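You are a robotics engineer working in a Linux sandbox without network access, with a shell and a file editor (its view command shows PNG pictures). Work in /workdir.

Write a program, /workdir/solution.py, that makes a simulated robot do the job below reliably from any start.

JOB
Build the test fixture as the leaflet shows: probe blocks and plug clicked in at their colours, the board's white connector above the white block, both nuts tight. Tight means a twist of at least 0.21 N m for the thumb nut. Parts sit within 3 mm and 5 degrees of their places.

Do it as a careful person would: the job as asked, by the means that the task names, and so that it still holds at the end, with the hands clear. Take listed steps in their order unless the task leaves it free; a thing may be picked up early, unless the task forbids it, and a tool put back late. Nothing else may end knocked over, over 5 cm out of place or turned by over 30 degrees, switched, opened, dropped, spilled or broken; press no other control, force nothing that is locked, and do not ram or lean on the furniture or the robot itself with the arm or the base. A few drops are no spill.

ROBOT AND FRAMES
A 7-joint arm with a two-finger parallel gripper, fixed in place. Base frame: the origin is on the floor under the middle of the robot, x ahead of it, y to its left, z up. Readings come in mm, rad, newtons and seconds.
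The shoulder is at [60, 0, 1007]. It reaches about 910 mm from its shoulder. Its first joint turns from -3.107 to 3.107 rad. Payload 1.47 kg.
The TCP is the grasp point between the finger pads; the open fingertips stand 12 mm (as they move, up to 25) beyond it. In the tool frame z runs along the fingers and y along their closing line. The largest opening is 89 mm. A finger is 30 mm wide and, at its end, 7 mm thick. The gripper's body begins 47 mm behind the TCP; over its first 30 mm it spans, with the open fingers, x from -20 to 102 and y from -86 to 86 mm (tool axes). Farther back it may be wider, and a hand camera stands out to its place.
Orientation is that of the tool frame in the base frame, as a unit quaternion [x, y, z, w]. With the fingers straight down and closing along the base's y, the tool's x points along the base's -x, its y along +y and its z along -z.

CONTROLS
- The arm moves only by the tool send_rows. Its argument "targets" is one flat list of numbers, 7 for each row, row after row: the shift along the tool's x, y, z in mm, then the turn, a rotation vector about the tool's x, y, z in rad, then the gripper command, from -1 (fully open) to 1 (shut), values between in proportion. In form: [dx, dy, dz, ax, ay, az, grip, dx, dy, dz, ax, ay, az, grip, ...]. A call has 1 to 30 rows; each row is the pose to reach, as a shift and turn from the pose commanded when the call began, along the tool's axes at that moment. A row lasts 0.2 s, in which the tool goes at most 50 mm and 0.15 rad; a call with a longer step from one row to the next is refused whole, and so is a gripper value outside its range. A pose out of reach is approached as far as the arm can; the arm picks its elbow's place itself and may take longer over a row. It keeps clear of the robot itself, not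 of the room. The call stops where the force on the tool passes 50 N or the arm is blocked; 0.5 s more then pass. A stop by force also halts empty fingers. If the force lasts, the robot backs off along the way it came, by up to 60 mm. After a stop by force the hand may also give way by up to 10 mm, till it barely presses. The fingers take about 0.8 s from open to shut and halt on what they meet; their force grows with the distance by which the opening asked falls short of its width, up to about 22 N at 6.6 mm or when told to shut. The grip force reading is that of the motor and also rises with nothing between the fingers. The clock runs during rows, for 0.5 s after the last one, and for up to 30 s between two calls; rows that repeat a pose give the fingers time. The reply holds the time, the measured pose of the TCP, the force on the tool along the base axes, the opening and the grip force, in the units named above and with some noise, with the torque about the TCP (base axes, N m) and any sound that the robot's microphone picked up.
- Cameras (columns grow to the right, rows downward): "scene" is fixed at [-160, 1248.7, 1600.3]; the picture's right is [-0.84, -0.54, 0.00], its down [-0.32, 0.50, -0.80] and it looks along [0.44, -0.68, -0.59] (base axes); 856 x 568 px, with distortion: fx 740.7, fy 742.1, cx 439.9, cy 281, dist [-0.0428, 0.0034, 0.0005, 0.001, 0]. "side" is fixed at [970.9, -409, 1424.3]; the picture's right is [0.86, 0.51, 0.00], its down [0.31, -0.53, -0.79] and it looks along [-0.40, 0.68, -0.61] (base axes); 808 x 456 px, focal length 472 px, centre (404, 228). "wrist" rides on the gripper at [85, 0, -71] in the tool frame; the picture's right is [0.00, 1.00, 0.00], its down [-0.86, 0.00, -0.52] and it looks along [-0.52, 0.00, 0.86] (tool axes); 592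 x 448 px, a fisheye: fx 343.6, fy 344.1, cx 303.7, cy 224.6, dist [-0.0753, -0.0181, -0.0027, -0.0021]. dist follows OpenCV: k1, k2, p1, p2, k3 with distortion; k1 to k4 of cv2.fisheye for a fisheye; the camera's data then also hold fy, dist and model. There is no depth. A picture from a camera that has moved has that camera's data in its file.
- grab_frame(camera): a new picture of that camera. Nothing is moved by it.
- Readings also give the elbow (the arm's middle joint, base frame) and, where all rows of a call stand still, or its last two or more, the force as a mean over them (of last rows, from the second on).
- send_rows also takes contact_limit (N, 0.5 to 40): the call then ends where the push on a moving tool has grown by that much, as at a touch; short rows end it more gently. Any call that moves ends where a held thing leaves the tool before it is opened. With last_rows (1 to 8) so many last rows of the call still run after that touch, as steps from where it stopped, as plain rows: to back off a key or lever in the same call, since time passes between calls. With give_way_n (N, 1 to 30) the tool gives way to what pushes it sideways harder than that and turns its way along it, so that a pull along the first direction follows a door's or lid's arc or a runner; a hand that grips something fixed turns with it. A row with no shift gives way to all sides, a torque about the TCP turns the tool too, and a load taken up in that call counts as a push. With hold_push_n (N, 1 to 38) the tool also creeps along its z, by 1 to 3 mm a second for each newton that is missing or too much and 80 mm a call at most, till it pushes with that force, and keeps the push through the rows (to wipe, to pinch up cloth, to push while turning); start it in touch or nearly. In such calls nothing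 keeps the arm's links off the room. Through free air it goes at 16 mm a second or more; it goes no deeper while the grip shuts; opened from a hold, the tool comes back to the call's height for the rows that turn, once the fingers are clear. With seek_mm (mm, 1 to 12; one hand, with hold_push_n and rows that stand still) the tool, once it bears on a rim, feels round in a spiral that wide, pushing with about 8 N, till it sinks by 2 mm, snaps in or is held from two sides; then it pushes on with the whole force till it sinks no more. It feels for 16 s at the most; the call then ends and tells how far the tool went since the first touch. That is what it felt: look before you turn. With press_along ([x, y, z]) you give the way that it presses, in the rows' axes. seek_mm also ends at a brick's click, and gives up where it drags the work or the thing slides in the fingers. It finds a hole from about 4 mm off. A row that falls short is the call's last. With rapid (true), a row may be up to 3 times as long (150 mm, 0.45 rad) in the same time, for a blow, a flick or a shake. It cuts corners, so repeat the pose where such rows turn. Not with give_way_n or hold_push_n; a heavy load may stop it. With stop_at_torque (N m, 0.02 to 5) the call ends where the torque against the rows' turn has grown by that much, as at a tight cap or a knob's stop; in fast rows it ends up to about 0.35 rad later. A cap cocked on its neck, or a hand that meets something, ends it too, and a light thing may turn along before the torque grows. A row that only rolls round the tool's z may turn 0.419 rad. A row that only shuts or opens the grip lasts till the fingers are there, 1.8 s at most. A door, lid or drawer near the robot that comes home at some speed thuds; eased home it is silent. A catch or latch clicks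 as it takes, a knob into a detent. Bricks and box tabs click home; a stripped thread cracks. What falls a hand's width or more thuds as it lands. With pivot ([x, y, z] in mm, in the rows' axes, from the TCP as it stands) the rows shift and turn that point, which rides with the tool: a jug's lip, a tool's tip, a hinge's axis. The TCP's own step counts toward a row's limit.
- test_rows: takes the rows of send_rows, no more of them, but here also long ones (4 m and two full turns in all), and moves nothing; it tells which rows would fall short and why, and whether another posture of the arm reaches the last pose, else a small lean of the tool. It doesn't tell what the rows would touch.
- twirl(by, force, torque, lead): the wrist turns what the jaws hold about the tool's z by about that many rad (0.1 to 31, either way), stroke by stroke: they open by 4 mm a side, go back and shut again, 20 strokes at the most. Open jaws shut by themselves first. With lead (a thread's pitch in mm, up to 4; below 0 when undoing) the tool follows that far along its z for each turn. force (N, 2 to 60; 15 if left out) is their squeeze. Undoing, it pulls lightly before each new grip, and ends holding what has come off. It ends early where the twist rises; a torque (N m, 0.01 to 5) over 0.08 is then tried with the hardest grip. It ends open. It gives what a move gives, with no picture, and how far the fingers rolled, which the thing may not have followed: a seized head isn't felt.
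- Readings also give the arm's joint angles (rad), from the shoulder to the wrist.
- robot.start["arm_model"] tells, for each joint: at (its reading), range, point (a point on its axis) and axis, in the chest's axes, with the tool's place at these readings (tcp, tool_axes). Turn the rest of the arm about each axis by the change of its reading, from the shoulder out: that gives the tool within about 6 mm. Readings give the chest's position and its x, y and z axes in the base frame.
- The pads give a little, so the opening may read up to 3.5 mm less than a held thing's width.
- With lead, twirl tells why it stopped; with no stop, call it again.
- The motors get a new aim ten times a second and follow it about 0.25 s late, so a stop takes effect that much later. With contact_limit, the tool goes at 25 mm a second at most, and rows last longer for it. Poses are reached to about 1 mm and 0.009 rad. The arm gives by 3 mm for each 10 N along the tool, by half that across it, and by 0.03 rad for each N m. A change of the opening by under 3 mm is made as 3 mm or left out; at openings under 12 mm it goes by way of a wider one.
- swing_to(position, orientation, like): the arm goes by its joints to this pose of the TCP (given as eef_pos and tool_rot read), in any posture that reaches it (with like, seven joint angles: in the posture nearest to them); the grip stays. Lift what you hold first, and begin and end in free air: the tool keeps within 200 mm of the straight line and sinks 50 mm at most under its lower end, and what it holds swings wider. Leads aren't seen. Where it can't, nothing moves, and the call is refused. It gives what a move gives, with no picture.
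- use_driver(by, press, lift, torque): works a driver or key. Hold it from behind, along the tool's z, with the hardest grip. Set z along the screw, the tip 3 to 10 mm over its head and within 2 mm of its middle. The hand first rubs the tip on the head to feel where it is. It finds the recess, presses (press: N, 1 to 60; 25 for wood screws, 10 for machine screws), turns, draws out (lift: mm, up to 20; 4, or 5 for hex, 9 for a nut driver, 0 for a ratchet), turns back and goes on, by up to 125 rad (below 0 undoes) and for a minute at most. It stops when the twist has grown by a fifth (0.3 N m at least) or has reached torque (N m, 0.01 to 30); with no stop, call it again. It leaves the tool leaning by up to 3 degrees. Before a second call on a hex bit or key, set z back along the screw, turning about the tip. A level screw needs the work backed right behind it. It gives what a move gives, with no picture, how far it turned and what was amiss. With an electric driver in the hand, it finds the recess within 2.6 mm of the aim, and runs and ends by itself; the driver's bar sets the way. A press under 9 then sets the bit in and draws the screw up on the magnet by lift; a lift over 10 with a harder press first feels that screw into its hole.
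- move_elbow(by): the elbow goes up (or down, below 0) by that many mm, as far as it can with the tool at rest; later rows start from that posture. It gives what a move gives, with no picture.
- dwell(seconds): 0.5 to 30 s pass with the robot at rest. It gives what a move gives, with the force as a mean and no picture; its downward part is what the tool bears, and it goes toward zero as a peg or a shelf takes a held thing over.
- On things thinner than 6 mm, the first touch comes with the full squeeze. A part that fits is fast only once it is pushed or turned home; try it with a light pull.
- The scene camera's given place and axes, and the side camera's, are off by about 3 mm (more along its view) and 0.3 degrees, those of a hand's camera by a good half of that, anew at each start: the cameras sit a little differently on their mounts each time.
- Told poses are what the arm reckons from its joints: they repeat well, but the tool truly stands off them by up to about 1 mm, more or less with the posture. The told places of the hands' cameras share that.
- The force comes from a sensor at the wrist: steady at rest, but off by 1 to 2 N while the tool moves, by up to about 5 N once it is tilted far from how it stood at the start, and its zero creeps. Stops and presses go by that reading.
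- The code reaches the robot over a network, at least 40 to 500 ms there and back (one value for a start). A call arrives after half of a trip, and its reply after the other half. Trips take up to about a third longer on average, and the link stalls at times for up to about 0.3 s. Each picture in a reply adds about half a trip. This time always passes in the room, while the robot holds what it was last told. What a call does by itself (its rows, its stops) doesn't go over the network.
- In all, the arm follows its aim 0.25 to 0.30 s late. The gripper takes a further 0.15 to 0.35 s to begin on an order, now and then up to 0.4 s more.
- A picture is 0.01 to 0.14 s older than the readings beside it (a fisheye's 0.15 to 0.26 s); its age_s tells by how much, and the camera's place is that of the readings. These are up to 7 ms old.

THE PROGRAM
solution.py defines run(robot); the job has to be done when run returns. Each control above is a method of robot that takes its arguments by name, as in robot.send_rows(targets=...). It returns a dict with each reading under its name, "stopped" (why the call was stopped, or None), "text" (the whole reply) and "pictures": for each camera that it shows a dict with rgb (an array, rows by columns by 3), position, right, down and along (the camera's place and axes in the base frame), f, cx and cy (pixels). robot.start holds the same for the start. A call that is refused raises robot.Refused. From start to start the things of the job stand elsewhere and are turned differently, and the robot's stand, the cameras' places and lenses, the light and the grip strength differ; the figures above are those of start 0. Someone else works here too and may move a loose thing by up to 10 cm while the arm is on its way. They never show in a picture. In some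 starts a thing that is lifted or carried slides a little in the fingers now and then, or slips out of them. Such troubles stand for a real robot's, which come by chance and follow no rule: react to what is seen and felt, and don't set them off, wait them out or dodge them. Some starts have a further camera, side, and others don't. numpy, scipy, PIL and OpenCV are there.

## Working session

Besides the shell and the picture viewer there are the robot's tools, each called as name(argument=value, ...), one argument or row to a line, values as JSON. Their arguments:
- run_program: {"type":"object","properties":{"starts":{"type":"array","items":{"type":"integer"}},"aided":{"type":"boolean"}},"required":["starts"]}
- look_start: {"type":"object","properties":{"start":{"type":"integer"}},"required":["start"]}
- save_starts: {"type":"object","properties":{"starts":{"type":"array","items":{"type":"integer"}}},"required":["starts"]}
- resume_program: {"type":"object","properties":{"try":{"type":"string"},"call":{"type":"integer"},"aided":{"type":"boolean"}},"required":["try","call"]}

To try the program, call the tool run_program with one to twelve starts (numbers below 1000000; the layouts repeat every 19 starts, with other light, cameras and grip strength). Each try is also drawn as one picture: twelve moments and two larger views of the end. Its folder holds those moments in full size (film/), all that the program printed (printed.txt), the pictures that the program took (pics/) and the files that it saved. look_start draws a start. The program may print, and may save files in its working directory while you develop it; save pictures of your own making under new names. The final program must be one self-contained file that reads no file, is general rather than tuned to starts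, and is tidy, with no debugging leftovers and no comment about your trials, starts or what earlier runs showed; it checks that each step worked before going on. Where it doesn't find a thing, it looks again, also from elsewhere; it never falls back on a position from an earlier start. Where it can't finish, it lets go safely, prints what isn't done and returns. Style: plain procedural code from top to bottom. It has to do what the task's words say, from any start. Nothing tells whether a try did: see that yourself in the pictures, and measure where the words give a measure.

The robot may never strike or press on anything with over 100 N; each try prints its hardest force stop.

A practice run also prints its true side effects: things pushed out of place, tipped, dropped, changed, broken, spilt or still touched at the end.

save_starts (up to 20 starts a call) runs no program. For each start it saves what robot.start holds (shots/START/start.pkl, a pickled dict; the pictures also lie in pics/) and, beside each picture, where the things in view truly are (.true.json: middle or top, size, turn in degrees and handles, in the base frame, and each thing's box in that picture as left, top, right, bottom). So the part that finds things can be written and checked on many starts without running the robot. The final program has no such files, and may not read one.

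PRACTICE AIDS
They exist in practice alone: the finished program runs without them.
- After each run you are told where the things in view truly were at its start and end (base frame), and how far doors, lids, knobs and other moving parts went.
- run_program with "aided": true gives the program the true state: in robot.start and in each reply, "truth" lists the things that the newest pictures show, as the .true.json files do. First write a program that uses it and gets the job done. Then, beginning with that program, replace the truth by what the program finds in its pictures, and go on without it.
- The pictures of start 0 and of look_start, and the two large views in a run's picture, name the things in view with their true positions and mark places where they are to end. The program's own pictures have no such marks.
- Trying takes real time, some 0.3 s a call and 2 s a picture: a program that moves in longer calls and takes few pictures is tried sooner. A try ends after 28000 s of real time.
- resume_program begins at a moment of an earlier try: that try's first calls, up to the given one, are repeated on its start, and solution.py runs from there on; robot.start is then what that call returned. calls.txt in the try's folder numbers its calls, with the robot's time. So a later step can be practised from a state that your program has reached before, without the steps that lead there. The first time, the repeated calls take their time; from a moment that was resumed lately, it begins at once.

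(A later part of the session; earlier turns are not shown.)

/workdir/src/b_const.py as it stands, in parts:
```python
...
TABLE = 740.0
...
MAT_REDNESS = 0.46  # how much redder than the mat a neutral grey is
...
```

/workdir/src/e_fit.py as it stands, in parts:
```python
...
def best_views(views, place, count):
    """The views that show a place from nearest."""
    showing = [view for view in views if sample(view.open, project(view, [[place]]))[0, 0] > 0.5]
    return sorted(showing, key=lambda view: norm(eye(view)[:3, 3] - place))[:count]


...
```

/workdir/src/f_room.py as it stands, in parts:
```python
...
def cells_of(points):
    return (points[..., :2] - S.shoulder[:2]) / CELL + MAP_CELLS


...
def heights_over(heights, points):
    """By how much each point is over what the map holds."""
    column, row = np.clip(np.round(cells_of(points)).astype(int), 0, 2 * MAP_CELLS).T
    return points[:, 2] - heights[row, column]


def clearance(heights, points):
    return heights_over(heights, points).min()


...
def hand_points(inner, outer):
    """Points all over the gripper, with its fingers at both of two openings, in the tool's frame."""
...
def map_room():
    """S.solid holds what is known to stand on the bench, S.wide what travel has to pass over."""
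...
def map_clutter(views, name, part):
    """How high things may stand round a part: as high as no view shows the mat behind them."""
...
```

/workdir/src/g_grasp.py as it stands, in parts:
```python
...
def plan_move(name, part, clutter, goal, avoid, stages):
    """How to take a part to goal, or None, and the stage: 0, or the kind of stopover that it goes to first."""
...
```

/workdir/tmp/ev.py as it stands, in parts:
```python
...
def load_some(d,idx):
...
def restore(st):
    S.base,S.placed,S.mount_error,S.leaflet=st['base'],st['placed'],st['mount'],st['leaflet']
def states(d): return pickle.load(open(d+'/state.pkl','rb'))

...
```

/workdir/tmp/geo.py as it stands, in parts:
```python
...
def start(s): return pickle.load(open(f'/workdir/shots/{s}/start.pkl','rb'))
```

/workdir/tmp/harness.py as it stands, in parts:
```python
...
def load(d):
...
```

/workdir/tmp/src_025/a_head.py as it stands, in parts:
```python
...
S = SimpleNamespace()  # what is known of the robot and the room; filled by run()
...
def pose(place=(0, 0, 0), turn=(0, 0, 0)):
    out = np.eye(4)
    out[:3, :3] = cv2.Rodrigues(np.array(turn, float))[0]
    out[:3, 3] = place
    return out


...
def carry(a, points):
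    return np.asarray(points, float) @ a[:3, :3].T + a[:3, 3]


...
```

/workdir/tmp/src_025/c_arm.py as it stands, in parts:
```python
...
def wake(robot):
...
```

run_program(
  starts=[133,134,135,136,138,139,140,141,142,148],
  aided=true,
)

```text
start 133: the program ran to its end; ended at 1365 s after 713 calls; force stops 0; side effects: none; picture: runs/029_start133/film.png
truly, at the start (base frame, mm): fixture base middle [585.0, 359.0, 805.0], turned -3.0 degrees; brown carrier plate middle [754.0, 79.0, 756.0], turned -45.0 degrees; sample board middle [800.0, 178.0, 764.0], turned -45.0 degrees; clear pressure plate middle [436.0, 699.0, 757.0], turned -136.0 degrees; short brass spacer middle [423.0, 554.0, 751.0], turned 25.0 degrees; long black spacer middle [235.0, 506.0, 760.0], turned 98.0 degrees; locating pin middle [369.0, 433.0, 752.0], turned -165.0 degrees; short brass spacer middle [153.0, 478.0, 751.0], turned 83.0 degrees; long black spacer middle [385.0, 233.0, 760.0], turned -157.0 degrees; locating pin middle [303.0, 312.0, 752.0], turned -114.0 degrees; red probe block middle [279.0, 437.0, 759.0], turned -142.0 degrees; yellow probe block middle [416.0, 263.0, 759.0], turned -144.0 degrees; blue probe block middle [243.0, 670.0, 759.0], turned -94.0 degrees; white probe block middle [320.0, 366.0, 759.0], turned 4.0 degrees; orange coding plug middle [546.0, 116.0, 753.0], turned 38.0 degrees; thumb nut middle [668.0, -34.0, 748.0], turned -138.0 degrees
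truly, at the end (base frame, mm): fixture base middle [585.0, 359.0, 805.0], turned -4.0 degrees; brown carrier plate middle [585.0, 359.0, 798.0], turned -4.0 degrees; sample board middle [586.0, 360.0, 824.0], turned -4.0 degrees; clear pressure plate middle [585.0, 359.0, 833.0], turned 176.0 degrees; short brass spacer middle [478.0, 367.0, 783.0], turned -72.0 degrees; long black spacer middle [694.0, 353.0, 822.0], turned 50.0 degrees; locating pin middle [667.0, 354.0, 807.0], turned 132.0 degrees; short brass spacer middle [694.0, 353.0, 783.0], turned -70.0 degrees; long black spacer middle [478.0, 366.0, 822.0], turned -143.0 degrees; locating pin middle [504.0, 365.0, 807.0], turned -169.0 degrees; red probe block middle [535.0, 363.0, 793.0], turned 177.0 degrees; yellow probe block middle [568.0, 360.0, 793.0], turned 177.0 degrees; blue probe block middle [602.0, 358.0, 793.0], turned -4.0 degrees; white probe block middle [636.0, 356.0, 793.0], turned 177.0 degrees; orange coding plug middle [495.0, 319.0, 787.0], turned -4.0 degrees; thumb nut middle [478.0, 366.0, 858.0], turned -123.0 degrees
the pin is no longer where it was; trying again
The fixture is built and both nuts are tight.
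calls 713 pics 112 time 1364.5 real 1272

start 134: the program ran to its end; ended at 1417 s after 639 calls; force stops 0; side effects: none; picture: runs/029_start134/film.png
truly, at the start (base frame, mm): fixture base middle [549.0, 269.0, 805.0], turned -136.0 degrees; brown carrier plate middle [682.0, -107.0, 744.0], turned -35.0 degrees; sample board middle [800.0, 36.0, 764.0], turned -45.0 degrees; clear pressure plate middle [450.0, 589.0, 757.0], turned -58.0 degrees; short brass spacer middle [241.0, 580.0, 751.0], turned 141.0 degrees; long black spacer middle [133.0, 474.0, 760.0], turned 122.0 degrees; locating pin middle [676.0, 124.0, 752.0], turned -57.0 degrees; short brass spacer middle [193.0, 392.0, 751.0], turned -102.0 degrees; long black spacer middle [418.0, 274.0, 760.0], turned -32.0 degrees; locating pin middle [281.0, 303.0, 752.0], turned 26.0 degrees; red probe block middle [284.0, 371.0, 759.0], turned 100.0 degrees; yellow probe block middle [387.0, 192.0, 759.0], turned -38.0 degrees; blue probe block middle [247.0, 411.0, 759.0], turned -12.0 degrees; white probe block middle [352.0, 129.0, 759.0], turned 0.0 degrees; orange coding plug middle [611.0, 171.0, 753.0], turned 144.0 degrees; thumb nut middle [526.0, -14.0, 748.0], turned 52.0 degrees
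truly, at the end (base frame, mm): fixture base middle [549.0, 269.0, 805.0], turned -136.0 degrees; brown carrier plate middle [549.0, 269.0, 798.0], turned 44.0 degrees; sample board middle [549.0, 268.0, 824.0], turned -136.0 degrees; clear pressure plate middle [548.0, 269.0, 833.0], turned -136.0 degrees; short brass spacer middle [627.0, 344.0, 783.0], turned 36.0 degrees; long black spacer middle [627.0, 344.0, 822.0], turned 73.0 degrees; locating pin middle [608.0, 325.0, 807.0], turned -28.0 degrees; short brass spacer middle [472.0, 194.0, 783.0], turned -163.0 degrees; long black spacer middle [471.0, 194.0, 822.0], turned -38.0 degrees; red probe block middle [585.0, 304.0, 793.0], turned -136.0 degrees; yellow probe block middle [561.0, 281.0, 793.0], turned -136.0 degrees; blue probe block middle [536.0, 257.0, 793.0], turned 45.0 degrees; white probe block middle [512.0, 233.0, 793.0], turned 44.0 degrees; orange coding plug middle [580.0, 363.0, 787.0], turned -136.0 degrees; thumb nut middle [626.0, 344.0, 858.0], turned 54.0 degrees; thumb nut middle [471.0, 194.0, 858.0], turned 66.0 degrees
The fixture is built and both nuts are tight.
calls 639 pics 94 time 1416.4 real 1247

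start 135: the program ran to its end; ended at 1621 s after 689 calls; force stops 0; side effects: none; picture: runs/029_start135/film.png
truly, at the start (base frame, mm): fixture base middle [525.0, 343.0, 805.0], turned 73.0 degrees; brown carrier plate middle [665.0, 114.0, 756.0], turned -45.0 degrees; sample board middle [757.0, 225.0, 758.0], turned 34.0 degrees; clear pressure plate middle [326.0, 633.0, 757.0], turned -45.0 degrees; short brass spacer middle [154.0, 596.0, 751.0], turned 78.0 degrees; long black spacer middle [427.0, 654.0, 760.0], turned 41.0 degrees; locating pin middle [307.0, 440.0, 752.0], turned 102.0 degrees; short brass spacer middle [230.0, 391.0, 751.0], turned -71.0 degrees; long black spacer middle [242.0, 280.0, 760.0], turned 144.0 degrees; locating pin middle [143.0, 637.0, 752.0], turned -170.0 degrees; red probe block middle [135.0, 427.0, 759.0], turned -67.0 degrees; yellow probe block middle [270.0, 338.0, 759.0], turned 60.0 degrees; blue probe block middle [96.0, 671.0, 759.0], turned 102.0 degrees; white probe block middle [354.0, 413.0, 759.0], turned -33.0 degrees; orange coding plug middle [440.0, 137.0, 753.0], turned 123.0 degrees; thumb nut middle [571.0, 13.0, 748.0], turned -2.0 degrees
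truly, at the end (base frame, mm): fixture base middle [525.0, 343.0, 805.0], turned 73.0 degrees; brown carrier plate middle [525.0, 344.0, 798.0], turned 73.0 degrees; sample board middle [525.0, 343.0, 824.0], turned 72.0 degrees; clear pressure plate middle [525.0, 343.0, 833.0], turned -107.0 degrees; short brass spacer middle [557.0, 447.0, 783.0], turned 121.0 degrees; long black spacer middle [493.0, 240.0, 822.0], turned -20.0 degrees; locating pin middle [549.0, 422.0, 807.0], turned 114.0 degrees; short brass spacer middle [493.0, 239.0, 783.0], turned -139.0 degrees; long black spacer middle [558.0, 446.0, 822.0], turned 112.0 degrees; locating pin middle [501.0, 265.0, 807.0], turned -172.0 degrees; red probe block middle [510.0, 294.0, 793.0], turned -108.0 degrees; yellow probe block middle [520.0, 327.0, 793.0], turned 73.0 degrees; blue probe block middle [530.0, 359.0, 793.0], turned 72.0 degrees; white probe block middle [541.0, 392.0, 793.0], turned -108.0 degrees; orange coding plug middle [543.0, 245.0, 787.0], turned 73.0 degrees; thumb nut middle [493.0, 240.0, 858.0], turned 5.0 degrees
the blue block slipped out of the fingers; trying again
the black spacer slipped out of the fingers; trying again
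the nut is no longer where it was; trying again
The fixture is built and both nuts are tight.
calls 689 pics 107 time 1620.9 real 1374

start 136: the program ran to its end; ended at 1469 s after 641 calls; force stops 0; side effects: none; picture: runs/029_start136/film.png
truly, at the start (base frame, mm): fixture base middle [473.0, -259.0, 805.0], turned 97.0 degrees; brown carrier plate middle [436.0, -538.0, 756.0], turned -93.0 degrees; sample board middle [590.0, -550.0, 760.0], turned -106.0 degrees; clear pressure plate middle [613.0, 47.0, 757.0], turned 82.0 degrees; short brass spacer middle [445.0, 216.0, 751.0], turned 31.0 degrees; long black spacer middle [281.0, -248.0, 760.0], turned -6.0 degrees; locating pin middle [344.0, -366.0, 752.0], turned 130.0 degrees; short brass spacer middle [599.0, -161.0, 751.0], turned -34.0 degrees; long black spacer middle [492.0, 54.0, 766.0], turned 169.0 degrees; locating pin middle [511.0, 232.0, 752.0], turned -158.0 degrees; red probe block middle [415.0, -75.0, 759.0], turned -27.0 degrees; yellow probe block middle [345.0, -210.0, 759.0], turned 71.0 degrees; blue probe block middle [343.0, 129.0, 759.0], turned 116.0 degrees; white probe block middle [349.0, -47.0, 759.0], turned 11.0 degrees; orange coding plug middle [307.0, -478.0, 753.0], turned 130.0 degrees; thumb nut middle [363.0, -589.0, 748.0], turned -89.0 degrees
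truly, at the end (base frame, mm): fixture base middle [473.0, -259.0, 805.0], turned 97.0 degrees; brown carrier plate middle [473.0, -260.0, 798.0], turned -83.0 degrees; sample board middle [473.0, -259.0, 824.0], turned 97.0 degrees; clear pressure plate middle [473.0, -259.0, 833.0], turned -83.0 degrees; short brass spacer middle [486.0, -367.0, 783.0], turned -21.0 degrees; long black spacer middle [486.0, -367.0, 822.0], turned -1.0 degrees; locating pin middle [463.0, -178.0, 807.0], turned 92.0 degrees; short brass spacer middle [460.0, -152.0, 783.0], turned 14.0 degrees; long black spacer middle [460.0, -153.0, 822.0], turned 146.0 degrees; locating pin middle [483.0, -341.0, 807.0], turned 86.0 degrees; red probe block middle [479.0, -310.0, 793.0], turned 97.0 degrees; yellow probe block middle [475.0, -276.0, 793.0], turned -83.0 degrees; blue probe block middle [471.0, -242.0, 793.0], turned 97.0 degrees; white probe block middle [467.0, -209.0, 793.0], turned -83.0 degrees; orange coding plug middle [529.0, -341.0, 787.0], turned -83.0 degrees; thumb nut middle [486.0, -366.0, 858.0], turned -96.0 degrees
The fixture is built and both nuts are tight.
calls 641 pics 94 time 1469.0 real 1227

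start 138: the program ran to its end; ended at 1254 s after 647 calls; force stops 0; side effects: none; picture: runs/029_start138/film.png
truly, at the start (base frame, mm): fixture base middle [506.0, -100.0, 805.0], turned -90.0 degrees; brown carrier plate middle [451.0, -390.0, 756.0], turned -90.0 degrees; sample board middle [541.0, -390.0, 764.0], turned -90.0 degrees; clear pressure plate middle [712.0, 236.0, 757.0], turned 0.0 degrees; short brass spacer middle [519.0, 178.0, 748.0], turned -84.0 degrees; long black spacer middle [288.0, -48.0, 760.0], turned -64.0 degrees; locating pin middle [339.0, 235.0, 752.0], turned 73.0 degrees; short brass spacer middle [314.0, -109.0, 751.0], turned -11.0 degrees; long black spacer middle [377.0, -114.0, 760.0], turned 107.0 degrees; locating pin middle [604.0, -145.0, 752.0], turned -123.0 degrees; red probe block middle [541.0, 250.0, 759.0], turned 21.0 degrees; yellow probe block middle [421.0, 100.0, 759.0], turned 163.0 degrees; blue probe block middle [403.0, 303.0, 759.0], turned 95.0 degrees; white probe block middle [294.0, 173.0, 759.0], turned -46.0 degrees; orange coding plug middle [297.0, -316.0, 753.0], turned -36.0 degrees; thumb nut middle [324.0, -230.0, 748.0], turned -2.0 degrees
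truly, at the end (base frame, mm): fixture base middle [506.0, -100.0, 805.0], turned -90.0 degrees; brown carrier plate middle [506.0, -100.0, 798.0], turned -90.0 degrees; sample board middle [506.0, -101.0, 824.0], turned -90.0 degrees; clear pressure plate middle [506.0, -101.0, 833.0], turned -90.0 degrees; short brass spacer middle [507.0, -208.0, 783.0], turned 53.0 degrees; long black spacer middle [506.0, -208.0, 822.0], turned -79.0 degrees; locating pin middle [506.0, -182.0, 807.0], turned -62.0 degrees; short brass spacer middle [506.0, 7.0, 783.0], turned 5.0 degrees; long black spacer middle [506.0, 7.0, 822.0], turned 126.0 degrees; locating pin middle [506.0, -18.0, 807.0], turned 163.0 degrees; red probe block middle [506.0, -49.0, 793.0], turned -90.0 degrees; yellow probe block middle [506.0, -83.0, 793.0], turned 89.0 degrees; blue probe block middle [506.0, -117.0, 793.0], turned 90.0 degrees; white probe block middle [506.0, -151.0, 793.0], turned 90.0 degrees; orange coding plug middle [460.0, -13.0, 788.0], turned -90.0 degrees; thumb nut middle [506.0, 8.0, 858.0], turned 14.0 degrees
The fixture is built and both nuts are tight.
calls 647 pics 96 time 1254.4 real 1206

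start 139: the program ran to its end; ended at 1227 s after 653 calls; force stops 0; side effects: none; picture: runs/029_start139/film.png
truly, at the start (base frame, mm): fixture base middle [506.0, -100.0, 805.0], turned -90.0 degrees; brown carrier plate middle [456.0, -372.0, 756.0], turned -90.0 degrees; sample board middle [541.0, -390.0, 764.0], turned -90.0 degrees; clear pressure plate middle [580.0, 262.0, 757.0], turned -68.0 degrees; short brass spacer middle [455.0, 406.0, 751.0], turned 107.0 degrees; long black spacer middle [382.0, -114.0, 760.0], turned 123.0 degrees; locating pin middle [275.0, 3.0, 752.0], turned -24.0 degrees; short brass spacer middle [551.0, 82.0, 751.0], turned 0.0 degrees; long black spacer middle [616.0, -40.0, 760.0], turned -86.0 degrees; locating pin middle [422.0, 75.0, 752.0], turned 24.0 degrees; red probe block middle [366.0, 155.0, 759.0], turned 150.0 degrees; yellow probe block middle [351.0, -13.0, 759.0], turned 84.0 degrees; blue probe block middle [422.0, 307.0, 759.0], turned 25.0 degrees; white probe block middle [363.0, 213.0, 759.0], turned -38.0 degrees; orange coding plug middle [358.0, -345.0, 753.0], turned -37.0 degrees; thumb nut middle [345.0, -289.0, 748.0], turned 145.0 degrees
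truly, at the end (base frame, mm): fixture base middle [506.0, -100.0, 805.0], turned -90.0 degrees; brown carrier plate middle [506.0, -100.0, 798.0], turned -90.0 degrees; sample board middle [506.0, -100.0, 824.0], turned -90.0 degrees; clear pressure plate middle [506.0, -99.0, 833.0], turned 90.0 degrees; short brass spacer middle [507.0, -208.0, 783.0], turned 39.0 degrees; long black spacer middle [506.0, 8.0, 822.0], turned 141.0 degrees; locating pin middle [507.0, -18.0, 807.0], turned 65.0 degrees; short brass spacer middle [505.0, 8.0, 783.0], turned -23.0 degrees; long black spacer middle [507.0, -208.0, 822.0], turned -86.0 degrees; locating pin middle [506.0, -182.0, 807.0], turned -80.0 degrees; red probe block middle [506.0, -49.0, 793.0], turned 90.0 degrees; yellow probe block middle [506.0, -83.0, 793.0], turned -91.0 degrees; blue probe block middle [506.0, -117.0, 793.0], turned 90.0 degrees; white probe block middle [506.0, -151.0, 793.0], turned 90.0 degrees; orange coding plug middle [460.0, -13.0, 788.0], turned -89.0 degrees; thumb nut middle [506.0, 8.0, 858.0], turned 163.0 degrees
The fixture is built and both nuts are tight.
calls 653 pics 98 time 1226.6 real 1169

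start 140: the program ran to its end; ended at 1485 s after 972 calls; force stops 0; side effects: none; picture: runs/029_start140/film.png
truly, at the start (base frame, mm): fixture base middle [300.0, 506.0, 805.0], turned 0.0 degrees; brown carrier plate middle [570.0, 485.0, 756.0], turned 0.0 degrees; sample board middle [539.0, 601.0, 758.0], turned 17.0 degrees; clear pressure plate middle [0.0, 740.0, 757.0], turned -92.0 degrees; short brass spacer middle [81.0, 497.0, 757.0], turned 145.0 degrees; long black spacer middle [-9.0, 376.0, 760.0], turned -134.0 degrees; locating pin middle [182.0, 390.0, 752.0], turned -162.0 degrees; short brass spacer middle [67.0, 590.0, 751.0], turned 47.0 degrees; long black spacer middle [-67.0, 560.0, 760.0], turned 71.0 degrees; locating pin middle [274.0, 664.0, 752.0], turned -180.0 degrees; red probe block middle [-65.0, 328.0, 759.0], turned 22.0 degrees; yellow probe block middle [213.0, 317.0, 759.0], turned -119.0 degrees; blue probe block middle [54.0, 408.0, 759.0], turned 17.0 degrees; white probe block middle [30.0, 308.0, 759.0], turned -124.0 degrees; orange coding plug middle [535.0, 308.0, 753.0], turned 105.0 degrees; thumb nut middle [641.0, 354.0, 748.0], turned -46.0 degrees
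truly, at the end (base frame, mm): fixture base middle [300.0, 506.0, 805.0], turned 0.0 degrees; brown carrier plate middle [300.0, 506.0, 798.0], turned -180.0 degrees; sample board middle [539.0, 601.0, 758.0], turned 17.0 degrees; clear pressure plate middle [0.0, 740.0, 757.0], turned -92.0 degrees; short brass spacer middle [409.0, 506.0, 783.0], turned 163.0 degrees; long black spacer middle [-9.0, 376.0, 760.0], turned -134.0 degrees; locating pin middle [219.0, 506.0, 807.0], turned 123.0 degrees; short brass spacer middle [192.0, 506.0, 783.0], turned 52.0 degrees; long black spacer middle [-67.0, 560.0, 760.0], turned 71.0 degrees; locating pin middle [-199.0, 418.0, 747.0], turned -149.0 degrees; red probe block middle [249.0, 506.0, 793.0], turned 0.0 degrees; yellow probe block middle [283.0, 506.0, 793.0], turned -180.0 degrees; blue probe block middle [317.0, 506.0, 793.0], turned -180.0 degrees; white probe block middle [351.0, 506.0, 793.0], turned 0.0 degrees; orange coding plug middle [212.0, 460.0, 787.0], turned 0.0 degrees; thumb nut middle [641.0, 354.0, 748.0], turned -46.0 degrees
the carrier slipped out of the fingers; trying again
the pin is no longer where it was; trying again
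the pin could not be gripped where it lay; trying again
the pin could not be gripped where it lay; trying again
the pin could not be gripped where it lay; trying again
the pin is no longer where it was; trying again
the pin could not be gripped where it lay; trying again
the arm stopped on its way: fell short; trying again
the arm stopped on its way: fell short; trying again
Stopped: the arm stopped on its way: fell short. Not done: pin, board, black spacer, black spacer, clear plate, nut, nut
the arm stopped on its way: fell short; trying again
The hand could not be withdrawn: the arm stopped on its way: fell short.
calls 972 pics 214 time 1484.7 real 1332

start 141: the program ran to its end; ended at 1405 s after 645 calls; force stops 0; side effects: none; picture: runs/029_start141/film.png
truly, at the start (base frame, mm): fixture base middle [456.0, -135.0, 805.0], turned 124.0 degrees; brown carrier plate middle [406.0, -440.0, 752.0], turned -93.0 degrees; sample board middle [541.0, -440.0, 764.0], turned -90.0 degrees; clear pressure plate middle [590.0, 174.0, 757.0], turned -111.0 degrees; short brass spacer middle [323.0, 198.0, 751.0], turned -12.0 degrees; long black spacer middle [434.0, 250.0, 748.0], turned 85.0 degrees; locating pin middle [292.0, 22.0, 752.0], turned -22.0 degrees; short brass spacer middle [292.0, -49.0, 751.0], turned -172.0 degrees; long black spacer middle [605.0, -249.0, 760.0], turned 57.0 degrees; locating pin middle [424.0, 108.0, 752.0], turned 91.0 degrees; red probe block middle [384.0, 137.0, 759.0], turned -99.0 degrees; yellow probe block middle [401.0, 52.0, 759.0], turned 20.0 degrees; blue probe block middle [314.0, 291.0, 759.0], turned 143.0 degrees; white probe block middle [316.0, 136.0, 759.0], turned -20.0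 degrees; orange coding plug middle [288.0, -271.0, 753.0], turned -6.0 degrees; thumb nut middle [300.0, -385.0, 748.0], turned 76.0 degrees
truly, at the end (base frame, mm): fixture base middle [456.0, -135.0, 805.0], turned 124.0 degrees; brown carrier plate middle [456.0, -135.0, 798.0], turned -56.0 degrees; sample board middle [457.0, -135.0, 824.0], turned 124.0 degrees; clear pressure plate middle [457.0, -135.0, 833.0], turned 124.0 degrees; short brass spacer middle [396.0, -45.0, 783.0], turned -82.0 degrees; long black spacer middle [396.0, -46.0, 822.0], turned 71.0 degrees; short brass spacer middle [517.0, -224.0, 783.0], turned -152.0 degrees; long black spacer middle [517.0, -225.0, 822.0], turned 57.0 degrees; red probe block middle [484.0, -177.0, 793.0], turned -56.0 degrees; yellow probe block middle [465.0, -149.0, 793.0], turned 124.0 degrees; blue probe block middle [446.0, -121.0, 793.0], turned 123.0 degrees; white probe block middle [427.0, -93.0, 793.0], turned -56.0 degrees; orange coding plug middle [543.0, -182.0, 787.0], turned 124.0 degrees; thumb nut middle [395.0, -46.0, 858.0], turned 99.0 degrees; thumb nut middle [516.0, -225.0, 858.0], turned -167.0 degrees; leaflet middle [785.0, -130.0, 873.0], turned -87.0 degrees
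The fixture is built and both nuts are tight.
calls 645 pics 95 time 1404.8 real 1269

start 142: the program ran to its end; ended at 1483 s after 649 calls; force stops 0; side effects: none; picture: runs/029_start142/film.png
truly, at the start (base frame, mm): fixture base middle [570.0, 358.0, 805.0], turned -45.0 degrees; brown carrier plate middle [736.0, 114.0, 756.0], turned -45.0 degrees; sample board middle [845.0, 179.0, 761.0], turned -78.0 degrees; clear pressure plate middle [354.0, 703.0, 757.0], turned 109.0 degrees; short brass spacer middle [216.0, 643.0, 751.0], turned 63.0 degrees; long black spacer middle [324.0, 333.0, 760.0], turned 40.0 degrees; locating pin middle [138.0, 617.0, 752.0], turned -164.0 degrees; short brass spacer middle [398.0, 332.0, 751.0], turned -166.0 degrees; long black spacer middle [505.0, 260.0, 760.0], turned -109.0 degrees; locating pin middle [482.0, 221.0, 752.0], turned 38.0 degrees; red probe block middle [363.0, 384.0, 759.0], turned -84.0 degrees; yellow probe block middle [313.0, 446.0, 759.0], turned -43.0 degrees; blue probe block middle [225.0, 472.0, 759.0], turned 64.0 degrees; white probe block middle [254.0, 410.0, 759.0], turned 119.0 degrees; orange coding plug middle [583.0, 197.0, 753.0], turned 78.0 degrees; thumb nut middle [602.0, 35.0, 748.0], turned 98.0 degrees
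truly, at the end (base frame, mm): fixture base middle [570.0, 358.0, 805.0], turned -45.0 degrees; brown carrier plate middle [570.0, 358.0, 798.0], turned -45.0 degrees; sample board middle [570.0, 358.0, 824.0], turned -45.0 degrees; clear pressure plate middle [571.0, 358.0, 833.0], turned -45.0 degrees; short brass spacer middle [494.0, 434.0, 783.0], turned 3.0 degrees; long black spacer middle [647.0, 281.0, 822.0], turned 22.0 degrees; locating pin middle [512.0, 416.0, 807.0], turned 60.0 degrees; short brass spacer middle [647.0, 281.0, 783.0], turned 68.0 degrees; long black spacer middle [493.0, 435.0, 822.0], turned -95.0 degrees; locating pin middle [628.0, 300.0, 807.0], turned -37.0 degrees; red probe block middle [534.0, 394.0, 793.0], turned 135.0 degrees; yellow probe block middle [558.0, 370.0, 793.0], turned 135.0 degrees; blue probe block middle [582.0, 346.0, 793.0], turned -46.0 degrees; white probe block middle [606.0, 322.0, 793.0], turned 135.0 degrees; orange coding plug middle [475.0, 388.0, 787.0], turned 135.0 degrees; thumb nut middle [646.0, 281.0, 858.0], turned 98.0 degrees
the blue block slipped out of the fingers; trying again
The fixture is built and both nuts are tight.
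calls 649 pics 95 time 1482.6 real 1272

start 148: the program ran to its end; ended at 552 s after 360 calls; force stops 0; side effects: none; picture: runs/029_start148/film.png
truly, at the start (base frame, mm): fixture base middle [478.0, 386.0, 805.0], turned 19.0 degrees; brown carrier plate middle [665.0, 114.0, 756.0], turned -45.0 degrees; sample board middle [767.0, 150.0, 763.0], turned 117.0 degrees; clear pressure plate middle [395.0, 751.0, 757.0], turned -95.0 degrees; short brass spacer middle [418.0, 558.0, 751.0], turned 11.0 degrees; long black spacer middle [298.0, 441.0, 760.0], turned -46.0 degrees; locating pin middle [378.0, 547.0, 752.0], turned 59.0 degrees; short brass spacer middle [119.0, 439.0, 751.0], turned -126.0 degrees; long black spacer middle [182.0, 547.0, 760.0], turned 151.0 degrees; locating pin middle [383.0, 187.0, 752.0], turned -124.0 degrees; red probe block middle [208.0, 497.0, 759.0], turned -46.0 degrees; yellow probe block middle [201.0, 386.0, 759.0], turned 99.0 degrees; blue probe block middle [128.0, 632.0, 759.0], turned -157.0 degrees; white probe block middle [260.0, 414.0, 759.0], turned 125.0 degrees; orange coding plug middle [484.0, 172.0, 753.0], turned -33.0 degrees; thumb nut middle [526.0, 77.0, 748.0], turned 26.0 degrees
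truly, at the end (base frame, mm): fixture base middle [478.0, 386.0, 805.0], turned 19.0 degrees; brown carrier plate middle [665.0, 114.0, 756.0], turned -45.0 degrees; sample board middle [767.0, 150.0, 763.0], turned 117.0 degrees; clear pressure plate middle [395.0, 751.0, 757.0], turned -95.0 degrees; short brass spacer middle [418.0, 558.0, 751.0], turned 11.0 degrees; long black spacer middle [298.0, 441.0, 760.0], turned -47.0 degrees; locating pin middle [378.0, 547.0, 752.0], turned 59.0 degrees; short brass spacer middle [119.0, 439.0, 751.0], turned -126.0 degrees; long black spacer middle [182.0, 547.0, 760.0], turned 151.0 degrees; locating pin middle [383.0, 187.0, 752.0], turned -124.0 degrees; red probe block middle [430.0, 370.0, 793.0], turned -161.0 degrees; yellow probe block middle [462.0, 381.0, 793.0], turned 19.0 degrees; blue probe block middle [494.0, 392.0, 793.0], turned 19.0 degrees; white probe block middle [260.0, 414.0, 759.0], turned 125.0 degrees; orange coding plug middle [410.0, 314.0, 787.0], turned 19.0 degrees; thumb nut middle [526.0, 77.0, 748.0], turned 26.0 degrees
the plug was not gripped as planned; trying again
the fingers met something on the way to the white block; trying again
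the fingers met something on the way to the white block; trying again
the fingers met something on the way to the white block; trying again
the fingers met something on the way to the white block; trying again
the fingers met something on the way to the white block; trying again
the fingers met something on the way to the white block; trying again
the fingers met something on the way to the white block; trying again
the fingers met something on the way to the white block; trying again
Stopped: the fingers met something on the way to the white block. Not done: white block, brass spacer, brass spacer, carrier, pin, pin, board, black spacer, black spacer, clear plate, nut, nut
calls 360 pics 64 time 551.6 real 512
```

```bash
cd /workdir; cut -c1-190 runs/029_start148/log.txt | awk 'NR<16 || NR>48' | head -75
```

```text
[33 41s] survey 10
[50 73s] base 0.88 [478.1  385.52 772.  ] err [ 0.1  -0.48  0.  ] tilt 0/0 dyaw -0.2 leaflet [640.36 442.85]
[56 84s] look [484. 172.] 2
[56 84s] located plug [483.7  171.91 753.08] err [-0.3  -0.09  0.08] tilt 0/0 dyaw -0.5 
[56 84s] plan cost 1.3 w 38/54 tip [ 0.  0. -1.] lean 0 spin 0.6 t 0.5
[63 92s] refit [ 0.04 -0.22  0.23] err [-0.26 -0.31  0.31] tilt 0/0 dyaw -0.4 hover 0.98
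[65 97s]   feel left -0.1  F [0.1 0.1 0.7] w 54.0  
[67 100s] !! take the plug was not gripped as planned
[74 107s] look [484. 172.] 2
[80 114s] look [534. 105.] 2
[80 114s] located plug [533.8  105.46 753.04] err [-0.2  -0.54  0.04] tilt 0/0 dyaw -0.7 fallen
[80 114s] plan cost 1.4 w 38/54 tip [ 0.  0. -1.] lean 0 spin -2.4 t 0.0
[88 126s] refit [0.09 0.23 0.4 ] err [-0.11 -0.31  0.45] tilt 0/0 dyaw -1.0 hover 0.95
[90 130s]   feel left -0.1  F [ 0.5  0.1 -0.3] w 53.6  
[92 134s] taken F [ 0.1  0.5 -0.2] w 37.9  
[201 316s]   press part [17.28  0.19 21.27] F [-1.  -0.8  2.5] w 34.0  
[205 321s] == done blue block
[213 333s] look [261. 414.] 2
[213 333s] located white block [260.4  414.   759.14] err [0.4  0.   0.14] tilt 0/0 dyaw -0.1 
[213 333s] plan cost 3.3 w 34/50 tip [-4.  0. -8.] lean 0 spin 1.1 t 1.0
[221 344s] refit [ 0.31 -0.19  0.25] err [ 0.72 -0.19  0.4 ] tilt 0/0 dyaw -0.4 hover 0.95
[223 348s]   feel left 18.4  F [-0.2  0.   0.8] w 50.0 stopped in row 7: the force on the tool changed by as much as was asked; the commanded pos 
[223 348s] !! take the fingers met something on the way to the white block
[230 356s] look [260. 414.] 2
[230 356s] located white block [260.46 413.84 759.13] err [ 0.46 -0.16  0.13] tilt 0/0 dyaw -0.2 fallen
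[230 356s] plan cost 3.0 w 34/50 tip [ 0.  0. -8.] lean 0 spin -2.1 t 0.3
[238 370s] refit [-0.06  0.13  0.22] err [ 0.4  -0.03  0.35] tilt 0/0 dyaw -0.3 hover 0.96
[240 373s]   feel left 18.9  F [-0.2  0.1  1.4] w 50.0 stopped in row 7: the force on the tool changed by as much as was asked; the commanded pos 
[240 373s] !! take the fingers met something on the way to the white block
[247 384s] look [260. 414.] 2
[247 384s] located white block [260.49 413.93 759.12] err [ 0.49 -0.07  0.12] tilt 0/0 dyaw -0.1 fallen
[247 384s] plan cost 4.9 w 34/50 tip [ 0.  0. -8.] lean 0 spin 1.1 t 0.8
[255 396s] refit [ 0.35 -0.11  0.33] err [ 0.84 -0.18  0.45] tilt 0/0 dyaw -0.3 hover 0.96
[257 400s]   feel left 18.4  F [-0.6  0.7  0.4] w 50.0 stopped in row 8: the force on the tool changed by as much as was asked; the commanded pos 
[257 400s] !! take the fingers met something on the way to the white block
[264 408s] look [260. 414.] 2
[264 408s] located white block [260.53 414.01 759.12] err [0.53 0.01 0.12] tilt 0/0 dyaw 0.0 fallen
[264 408s] plan cost 5.3 w 34/50 tip [-4.  0. -8.] lean 0 spin 1.1 t 0.9
[272 421s] refit [ 0.24 -0.24  0.3 ] err [ 0.77 -0.23  0.42] tilt 0/0 dyaw -0.2 hover 0.94
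[274 424s]   feel left 18.2  F [0.1 0.  1.5] w 50.0 stopped in row 7: the force on the tool changed by as much as was asked; the commanded pos 
[274 424s] !! take the fingers met something on the way to the white block
[281 433s] look [261. 414.] 2
[281 433s] located white block [260.45 413.97 759.15] err [ 0.45 -0.03  0.15] tilt 0/0 dyaw -0.2 fallen
[281 433s] plan cost 4.9 w 34/50 tip [ 0.  0. -8.] lean 0 spin 1.1 t 0.8
[286 442s] refit [ 0.44 -0.19  0.29] err [ 0.9  -0.22  0.44] tilt 0/0 dyaw -0.5 hover 0.96
[288 446s]   feel left 18.0  F [-0.4  0.4  0.6] w 49.6 stopped in row 8: the force on the tool changed by as much as was asked; the commanded pos 
[288 446s] !! take the fingers met something on the way to the white block
[296 456s] look [260. 414.] 2
[296 456s] located white block [260.51 413.89 759.18] err [ 0.51 -0.11  0.18] tilt 0/0 dyaw -0.1 fallen
[296 456s] plan cost 4.9 w 34/50 tip [ 0.  0. -8.] lean 0 spin 1.1 t 0.8
[304 468s] refit [ 0.44 -0.09  0.2 ] err [ 0.95 -0.2   0.38] tilt 0/0 dyaw -0.3 hover 0.95
[306 472s]   feel left 18.6  F [0.  0.5 0.7] w 49.6 stopped in row 7: the force on the tool changed by as much as was asked; the commanded pos 
[306 472s] !! take the fingers met something on the way to the white block
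[314 481s] look [261. 414.] 2
[314 481s] located white block [260.47 413.77 759.16] err [ 0.47 -0.23  0.16] tilt 0/0 dyaw -0.2 fallen
[314 481s] plan cost 4.9 w 34/50 tip [ 0.  0. -8.] lean 0 spin 1.1 t 1.0
[320 492s] refit [ 0.46 -0.01  0.22] err [ 0.94 -0.24  0.38] tilt 0/0 dyaw -0.2 hover 0.94
[322 496s]   feel left 18.5  F [-0.4  0.3  0.8] w 50.0 stopped in row 7: the force on the tool changed by as much as was asked; the commanded pos 
[322 496s] !! take the fingers met something on the way to the white block
[330 505s] look [260. 414.] 2
[330 505s] located white block [260.58 413.83 759.16] err [ 0.58 -0.17  0.16] tilt 0/0 dyaw -0.1 fallen
[330 505s] plan cost 4.9 w 34/50 tip [ 0.  0. -8.] lean 0 spin 1.1 t 0.8
[339 519s] refit [ 0.24 -0.09  0.2 ] err [ 0.81 -0.26  0.36] tilt 0/0 dyaw -0.2 hover 0.95
[341 523s]   feel left 18.7  F [-0.7 -0.4  2.2] w 49.6 stopped in row 8: the force on the tool changed by as much as was asked; the commanded pos 
[341 523s] !! take the fingers met something on the way to the white block
[348 531s] look [261. 414.] 2
[348 531s] located white block [260.4  413.91 759.17] err [ 0.4  -0.09  0.17] tilt 0/0 dyaw -0.2 fallen
[348 531s] plan cost 4.9 w 34/50 tip [ 0.  0. -8.] lean 0 spin 1.1 t 0.8
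[355 542s] refit [ 0.43 -0.19  0.27] err [ 0.84 -0.27  0.43] tilt 0/0 dyaw -0.3 hover 0.96
[357 546s]   feel left 18.4  F [0.1 0.2 0.3] w 49.6 stopped in row 8: the force on the tool changed by as much as was asked; the commanded pos 
[357 546s] !! take the fingers met something on the way to the white block
[357 546s] !! build_in the fingers met something on the way to the white block
```

```bash
cd /workdir; cut -c1-190 runs/029_start140/log.txt | awk '/== done carrier/{f=1} f' | head -130
```

```text
[346 522s] == done carrier
[354 532s] look [182. 390.] 2
[354 532s] located pin [181.67 390.1  752.48] err [-0.33  0.1   0.48] tilt 0/0 dyaw 0.0 
[354 532s] plan cost 2.4 w 14/30 tip [ 0.  0. -3.] lean 0 spin 0.0 t 0.5
[359 538s] refit [-0.12 -0.13  0.1 ] err [-0.45 -0.04  0.58] tilt 0/0 dyaw 0.0 hover 0.97
[361 543s]   feel left 0.2  F [-0.4  0.8  0.5] w 30.4  
[363 545s] taken F [-0.5  0.3  0.3] w 13.3  
[367 550s] inhand err [ 0.42  0.19 -0.42] tilt 0/1 dyaw 0.0 
[373 560s]   feel left 0.6 part [-81.76  -0.33  35.08] F [-0.8  0.5  1.5] w 13.3 stopped in row 8: the force on the tool changed by as much as was asked; the commanded pos 
[379 567s] seen 0.97 [ 0.26 -0.27  0.52] [ 0.    0.01 -0.  ] err [-0.81 -0.02 -0.  ] tilt 0/0 dyaw 0.0 
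[379 567s] == done pin
[385 575s] look [275. 664.] 2
[385 575s] located pin [274.45 663.48 752.51] err [ 0.45 -0.52  0.51] tilt 0/0 dyaw 0.0 
[385 575s] plan cost 2.5 w 14/30 tip [ 0.  0. -3.] lean 0 spin -2.0 t 0.4
[393 586s] !! take the pin is no longer where it was
[400 595s] look [382. 506.] 2
[406 602s] look [274. 663.] 2
[412 609s] look [221. 682.] 2
[412 609s] located pin [220.65 682.86 746.83] err [-0.35  0.86 -0.17] tilt 90/90 dyaw 0.0 fallen
[412 609s] plan None
[439 646s] survey 8
[439 646s] free spot [-193.9  564.1  740. ]
[439 646s] plan None
[439 646s] plan None
[443 664s]   feel left 12.0  F [-1.   1.2  1.2] w 0.0 stopped in row 14: the force on the tool changed by as much as was asked; the commanded po 
[445 670s] !! DRAWN F [-1.   0.9  0.2] w 0.0   [211.4 635.7 809. ]
[453 678s] look [382. 506.] 2
[459 685s] look [216. 639.] 2
[459 685s] located pin [209.93 677.76 746.85] err [-9.07  3.76 -0.15] tilt 90/90 dyaw 0.0 fallen
[459 685s] plan None
[485 721s] survey 8
[485 721s] free spot [-193.9  564.1  740. ]
[485 721s] plan None
[485 721s] plan None
[489 740s]   feel left 12.2  F [-0.7  0.7  1.5] w 0.0 stopped in row 13: the force on the tool changed by as much as was asked; the commanded po 
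[491 745s] !! DRAWN F [-0.6  1.1  0.6] w 0.0   [214.7 627.9 813.7]
[498 755s] look [382. 506.] 2
[504 762s] look [215. 632.] 2
[504 762s] located pin [219.47 663.42 746.84] err [ 0.47  0.42 -0.16] tilt 90/90 dyaw 0.0 fallen
[504 762s] plan None
[530 798s] survey 8
[530 798s] free spot [-193.9  564.1  740. ]
[530 798s] plan None
[530 798s] plan None
[535 821s]   feel left 11.9  F [-1.   0.6  1.5] w 0.0 stopped in row 14: the force on the tool changed by as much as was asked; the commanded po 
[537 826s] !! DRAWN F [-0.8  0.8  1.1] w 0.0   [206.3 622.3 816. ]
[545 839s] look [382. 506.] 2
[551 846s] look [207. 622.] 2
[551 846s] located pin [228.48 651.97 746.85] err [ 9.48 -1.03 -0.15] tilt 90/90 dyaw 0.0 fallen
[551 846s] plan None
[576 880s] survey 8
[576 880s] free spot [-193.9  564.1  740. ]
[576 880s] plan None
[576 880s] plan cost 8.1 w 14/30 tip [ 0.  0. -9.] lean 75 spin 1.8 t 1.2
[576 880s] STAGE 2
[585 902s] !! take the pin is no longer where it was
[592 913s] look [382. 506.] 2
[598 920s] look [228. 652.] 2
[598 920s] located pin [219.31 652.75 746.86] err [ 0.31 -0.25 -0.14] tilt 90/90 dyaw 0.0 fallen
[598 920s] plan None
[623 953s] survey 8
[623 953s] free spot [-193.9  564.1  740. ]
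[623 953s] plan None
[623 953s] plan cost 8.2 w 14/30 tip [  4.  -0. -12.] lean 90 spin -1.3 t 1.2
[623 953s] STAGE 2
[631 972s] refit [-0.02  0.25 -0.  ] err [ 0.29  0.   -0.15] tilt 90/90 dyaw 0.0 hover 0.54
[633 976s]   feel left -0.1  F [-0.6  0.6  0.6] w 29.6  
[635 979s] taken F [-0.6  0.7  0.6] w 13.3  
[639 990s]   feel left 3.9 part [-493.96   58.76  -25.23] F [-0.7  0.7  1.4] w 13.3 stopped in row 14: the force on the tool changed by as much as was asked; the commanded po 
[643 996s] set down
[650 1004s] look [-194.  564.] 2
[650 1004s] located pin [-193.44  564.39  746.84] err [ 0.56 -0.61 -0.16] tilt 90/90 dyaw 0.0 fallen
[650 1004s] plan None
[679 1043s] survey 8
[679 1043s] free spot [-201.9  426.1  740. ]
[679 1043s] plan None
[685 1058s] look [382. 506.] 2
[691 1064s] look [601. 627.] 2
[697 1071s] look [532. 564.] 2
[703 1078s] look [649. 521.] 2
[709 1086s] look [532. 564.] 2
[735 1119s] survey 8
[743 1130s] look [601. 627.] 2
[749 1138s] look [532. 564.] 2
[756 1150s] look [-193.  564.] 2
[756 1150s] located pin [-193.59  564.43  746.85] err [ 0.41 -0.57 -0.15] tilt 90/90 dyaw 0.0 fallen
[756 1150s] plan None
[784 1189s] survey 8
[784 1189s] free spot [-203.9  426.1  740. ]
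[784 1189s] plan None
[784 1189s] plan cost 7.0 w 14/30 tip [-4.  0.  0.] lean 90 spin -1.1 t 1.1
[784 1189s] STAGE 2
[792 1210s] refit [-0.24 -0.27  0.03] err [ 0.18 -0.84 -0.12] tilt 90/90 dyaw 0.0 hover 0.44
[794 1214s]   feel left 0.5  F [-0.4  1.1  1.3] w 29.6  
[796 1217s] taken F [-0.3  0.6  0.7] w 13.3  
[800 1226s]   feel left 3.9 part [-504.84  -79.91  -25.2 ] F [-0.3  0.8  1.3] w 13.3 stopped in row 14: the force on the tool changed by as much as was asked; the commanded po 
[804 1231s] set down
[813 1240s] look [-204.  426.] 2
[813 1240s] located pin [-199.21  418.39  746.87] err [-0.21  0.39 -0.13] tilt 90/90 dyaw 0.0 fallen
[813 1240s] plan None
[846 1284s] survey 8
[846 1284s] free spot [-193.9  564.1  740. ]
[846 1284s] plan cost 9.1 w 14/30 tip [ 8.  0. -3.] lean 30 spin -0.0 t 6.7
[846 1284s] STAGE 1
[850 1301s] !! travel the arm stopped on its way: fell short
[850 1301s] !! take the arm stopped on its way: fell short
[860 1314s] look [382. 506.] 2
[870 1328s] look [-199.  418.] 2
[870 1328s] located pin [-201.4   424.89  746.85] err [-2.4   6.89 -0.15] tilt 90/90 dyaw 0.0 fallen
[870 1328s] plan None
[903 1373s] survey 8
[903 1373s] free spot [-193.9  564.1  740. ]
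[903 1373s] plan cost 11.1 w 14/30 tip [ 8.  0. -3.] lean 30 spin 0.1 t 6.8
[903 1373s] plan cost 6.9 w 14/30 tip [-4.  0.  0.] lean 90 spin 0.1 t 0.9
[903 1373s] STAGE 2
[910 1393s] !! travel the arm stopped on its way: fell short
[910 1393s] !! take the arm stopped on its way: fell short
[918 1402s] look [382. 506.] 2
[928 1415s] look [-201.  425.] 2
[928 1415s] located pin [-201.74  428.24  746.84] err [-2.74 10.24 -0.16] tilt 90/90 dyaw 0.0 fallen
[928 1415s] plan None
[961 1460s] survey 8
[961 1460s] free spot [-191.9  566.1  740. ]
[961 1460s] plan cost 11.1 w 14/30 tip [ 8.  0. -3.] lean 30 spin -0.0 t 6.5
[961 1460s] plan None
[961 1460s] STAGE 1
[965 1477s] !! travel the arm stopped on its way: fell short
[965 1477s] !! take the arm stopped on its way: fell short
[965 1477s] !! build_in the arm stopped on its way: fell short
[969 1482s] !! travel the arm stopped on its way: fell short
```

```bash
cd /workdir; cat > tmp/t42.py <<'EOF'
exec(open('/workdir/tmp/ev.py').read())
from geo import start
wake(SimpleNamespace(start=start(0))); survey=lambda s:0
d='runs/029_start148'; S.mat_tint=np.array([4.6,-MAT_REDNESS,-0.05]); S.leads={}
S.survey=[x['v'] for x in load_some(d,lambda k,m:m['cam']=='wrist' and m['tag']=='survey' and m['call']<40)]
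st=[s for s in states(d) if s['what']=='located' and s['name']=='white block'][0]
restore(st); map_room(); part=st['part']; name='white block'
D=load_some(d,[st['pic']-1,st['pic'],st['pic']+1]); V=[x['v'] for x in D]
cl=map_clutter(V[:2]+best_views(S.survey,part[:3,3],3),name,part)
p,k=plan_move(name,part,cl,S.base@pose((51,0,21)),[],2); print(k,p.cost,p.opening)
c=np.round(cells_of(part[:3,3])).astype(int); w=cl[c[1]-40:c[1]+41,c[0]-40:c[0]+41]
im=cv2.resize(np.uint8((w-TABLE)*5),None,fx=5.5,fy=5.5,interpolation=cv2.INTER_NEAREST); im=np.dstack([im]*3)
P=carry(p.take,hand_points(p.width,p.opening)); P=P[P[:,2]<TABLE+45]
for q,h in zip((cells_of(P)-c+40.5)*5.5,heights_over(cl,P)): cv2.circle(im,tuple(q.astype(int)),1,(255,0,0) if h<0.5 else (0,255,0),-1)
cv2.circle(im,tuple(((cells_of(np.array([298,441.]))-c+40.5)*5.5).astype(int)),int(4.5*5.5),(255,255,0),1)
print(clearance(cl,P))
o=np.zeros((448,448,3),np.uint8); o[:im.shape[0],:im.shape[1]]=im[::-1]
cv2.imwrite('tmp/v.png',np.hstack([o,*[np.uint8(v.image) for v in (V[0],V[2])]])[...,::-1])
EOF
python tmp/t42.py
```

```text
0 3.295521131416828 50
11.13880145428925
```

View /workdir/tmp/v.png

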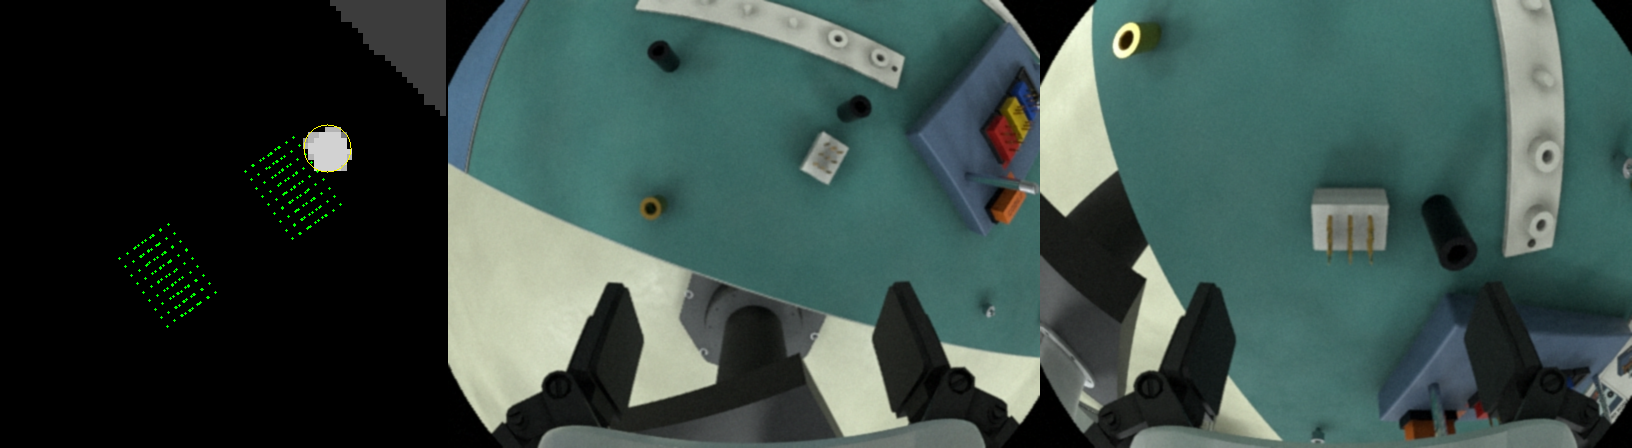

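```bash
cd /workdir; python - <<'EOF'
import pickle,numpy as np
np.set_printoptions(suppress=True,precision=2,linewidth=200)
for m in pickle.load(open('runs/029_start140/meta.pkl','rb')):
    if 840<m['call']<875 or 900<m['call']<922 or m['call']>958: print(m['call'],m['tag'],m['r']['eef_pos'],m['r']['joint angles'])
EOF
sed -n '846,856p;961,975p' runs/029_start140/calls.txt | tr '\n' ';'; python -c "
import pickle; print(pickle.load(open('/workdir/shots/0/start.pkl','rb'))['arm_model']['range'])"; ls runs/029_start140/film
```

```text
842 survey [531.4, 394.8, 1043.6] [-1.405, -0.192, 2.046, 1.923, 0.321, 0.593, -0.218]
846 survey [638.2, 210.3, 1042.7] [-1.656, -0.246, 1.927, 1.918, 0.421, 0.609, -0.281]
856  [304.5, 486.4, 924.4] [-0.672, -0.548, 1.688, 2.14, 0.827, 0.705, -0.456]
860  [396.3, 427.4, 924.4] [-1.107, -0.218, 1.977, 2.178, 0.449, 0.559, -0.433]
866 look pin [-214.5, 339.5, 924.3] [0.351, 0.663, 1.977, 2.489, -1.002, 0.817, 0.855]
870 look pin [-121.0, 397.7, 924.4] [0.147, 0.812, 1.916, 2.482, -1.049, 0.862, 0.597]
871 survey [-121.0, 397.7, 924.4] [0.147, 0.812, 1.916, 2.482, -1.049, 0.862, 0.597]
903 survey [638.4, 213.2, 1044.5] [-2.039, -0.133, 2.361, 1.922, 0.18, 0.579, -0.122]
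914  [304.6, 487.5, 923.4] [-1.14, -0.154, 2.241, 2.178, 0.154, 0.529, 0.002]
918  [397.5, 428.4, 923.8] [-1.309, -0.166, 2.189, 2.173, 0.319, 0.55, -0.342]
961 survey [638.6, 209.9, 1043.1] [-1.651, -0.26, 1.915, 1.909, 0.436, 0.625, -0.297]
846 1284.5 s grab_frame;847 1293.2 s move_elbow;848 1299.1 s send_rows;849 1300.2 s send_rows;850 1301.1 s send_rows;851 1303.1 s send_rows;852 1304.1 s move_elbow;853 1304.9 s send_rows;854 1309.1 s send_rows;855 1310.1 s send_rows;856 1310.2 s grab_frame;961 1460.0 s grab_frame;962 1469.8 s move_elbow;963 1475.5 s send_rows;964 1476.4 s send_rows;965 1477.2 s send_rows;966 1478.1 s send_rows;967 1480.4 s send_rows;968 1481.3 s send_rows;969 1482.2 s send_rows;970 1483.0 s send_rows;971 1483.9 s send_rows;972 1484.7 s send_rows;[[-3.05433, 3.05433], [-2.02458, 2.05949], [-3.05433, 3.05433], [-0.05236, 3.15905], [-3.05433, 3.05433], [-1.65806, 3.10669], [-3.05433, 3.05433]]
00_0s.png
01_47s.png
02_101s.png
03_168s.png
04_263s.png
05_402s.png
06_655s.png
07_815s.png
08_976s.png
09_1145s.png
10_1313s.png
11_1485s.png
```

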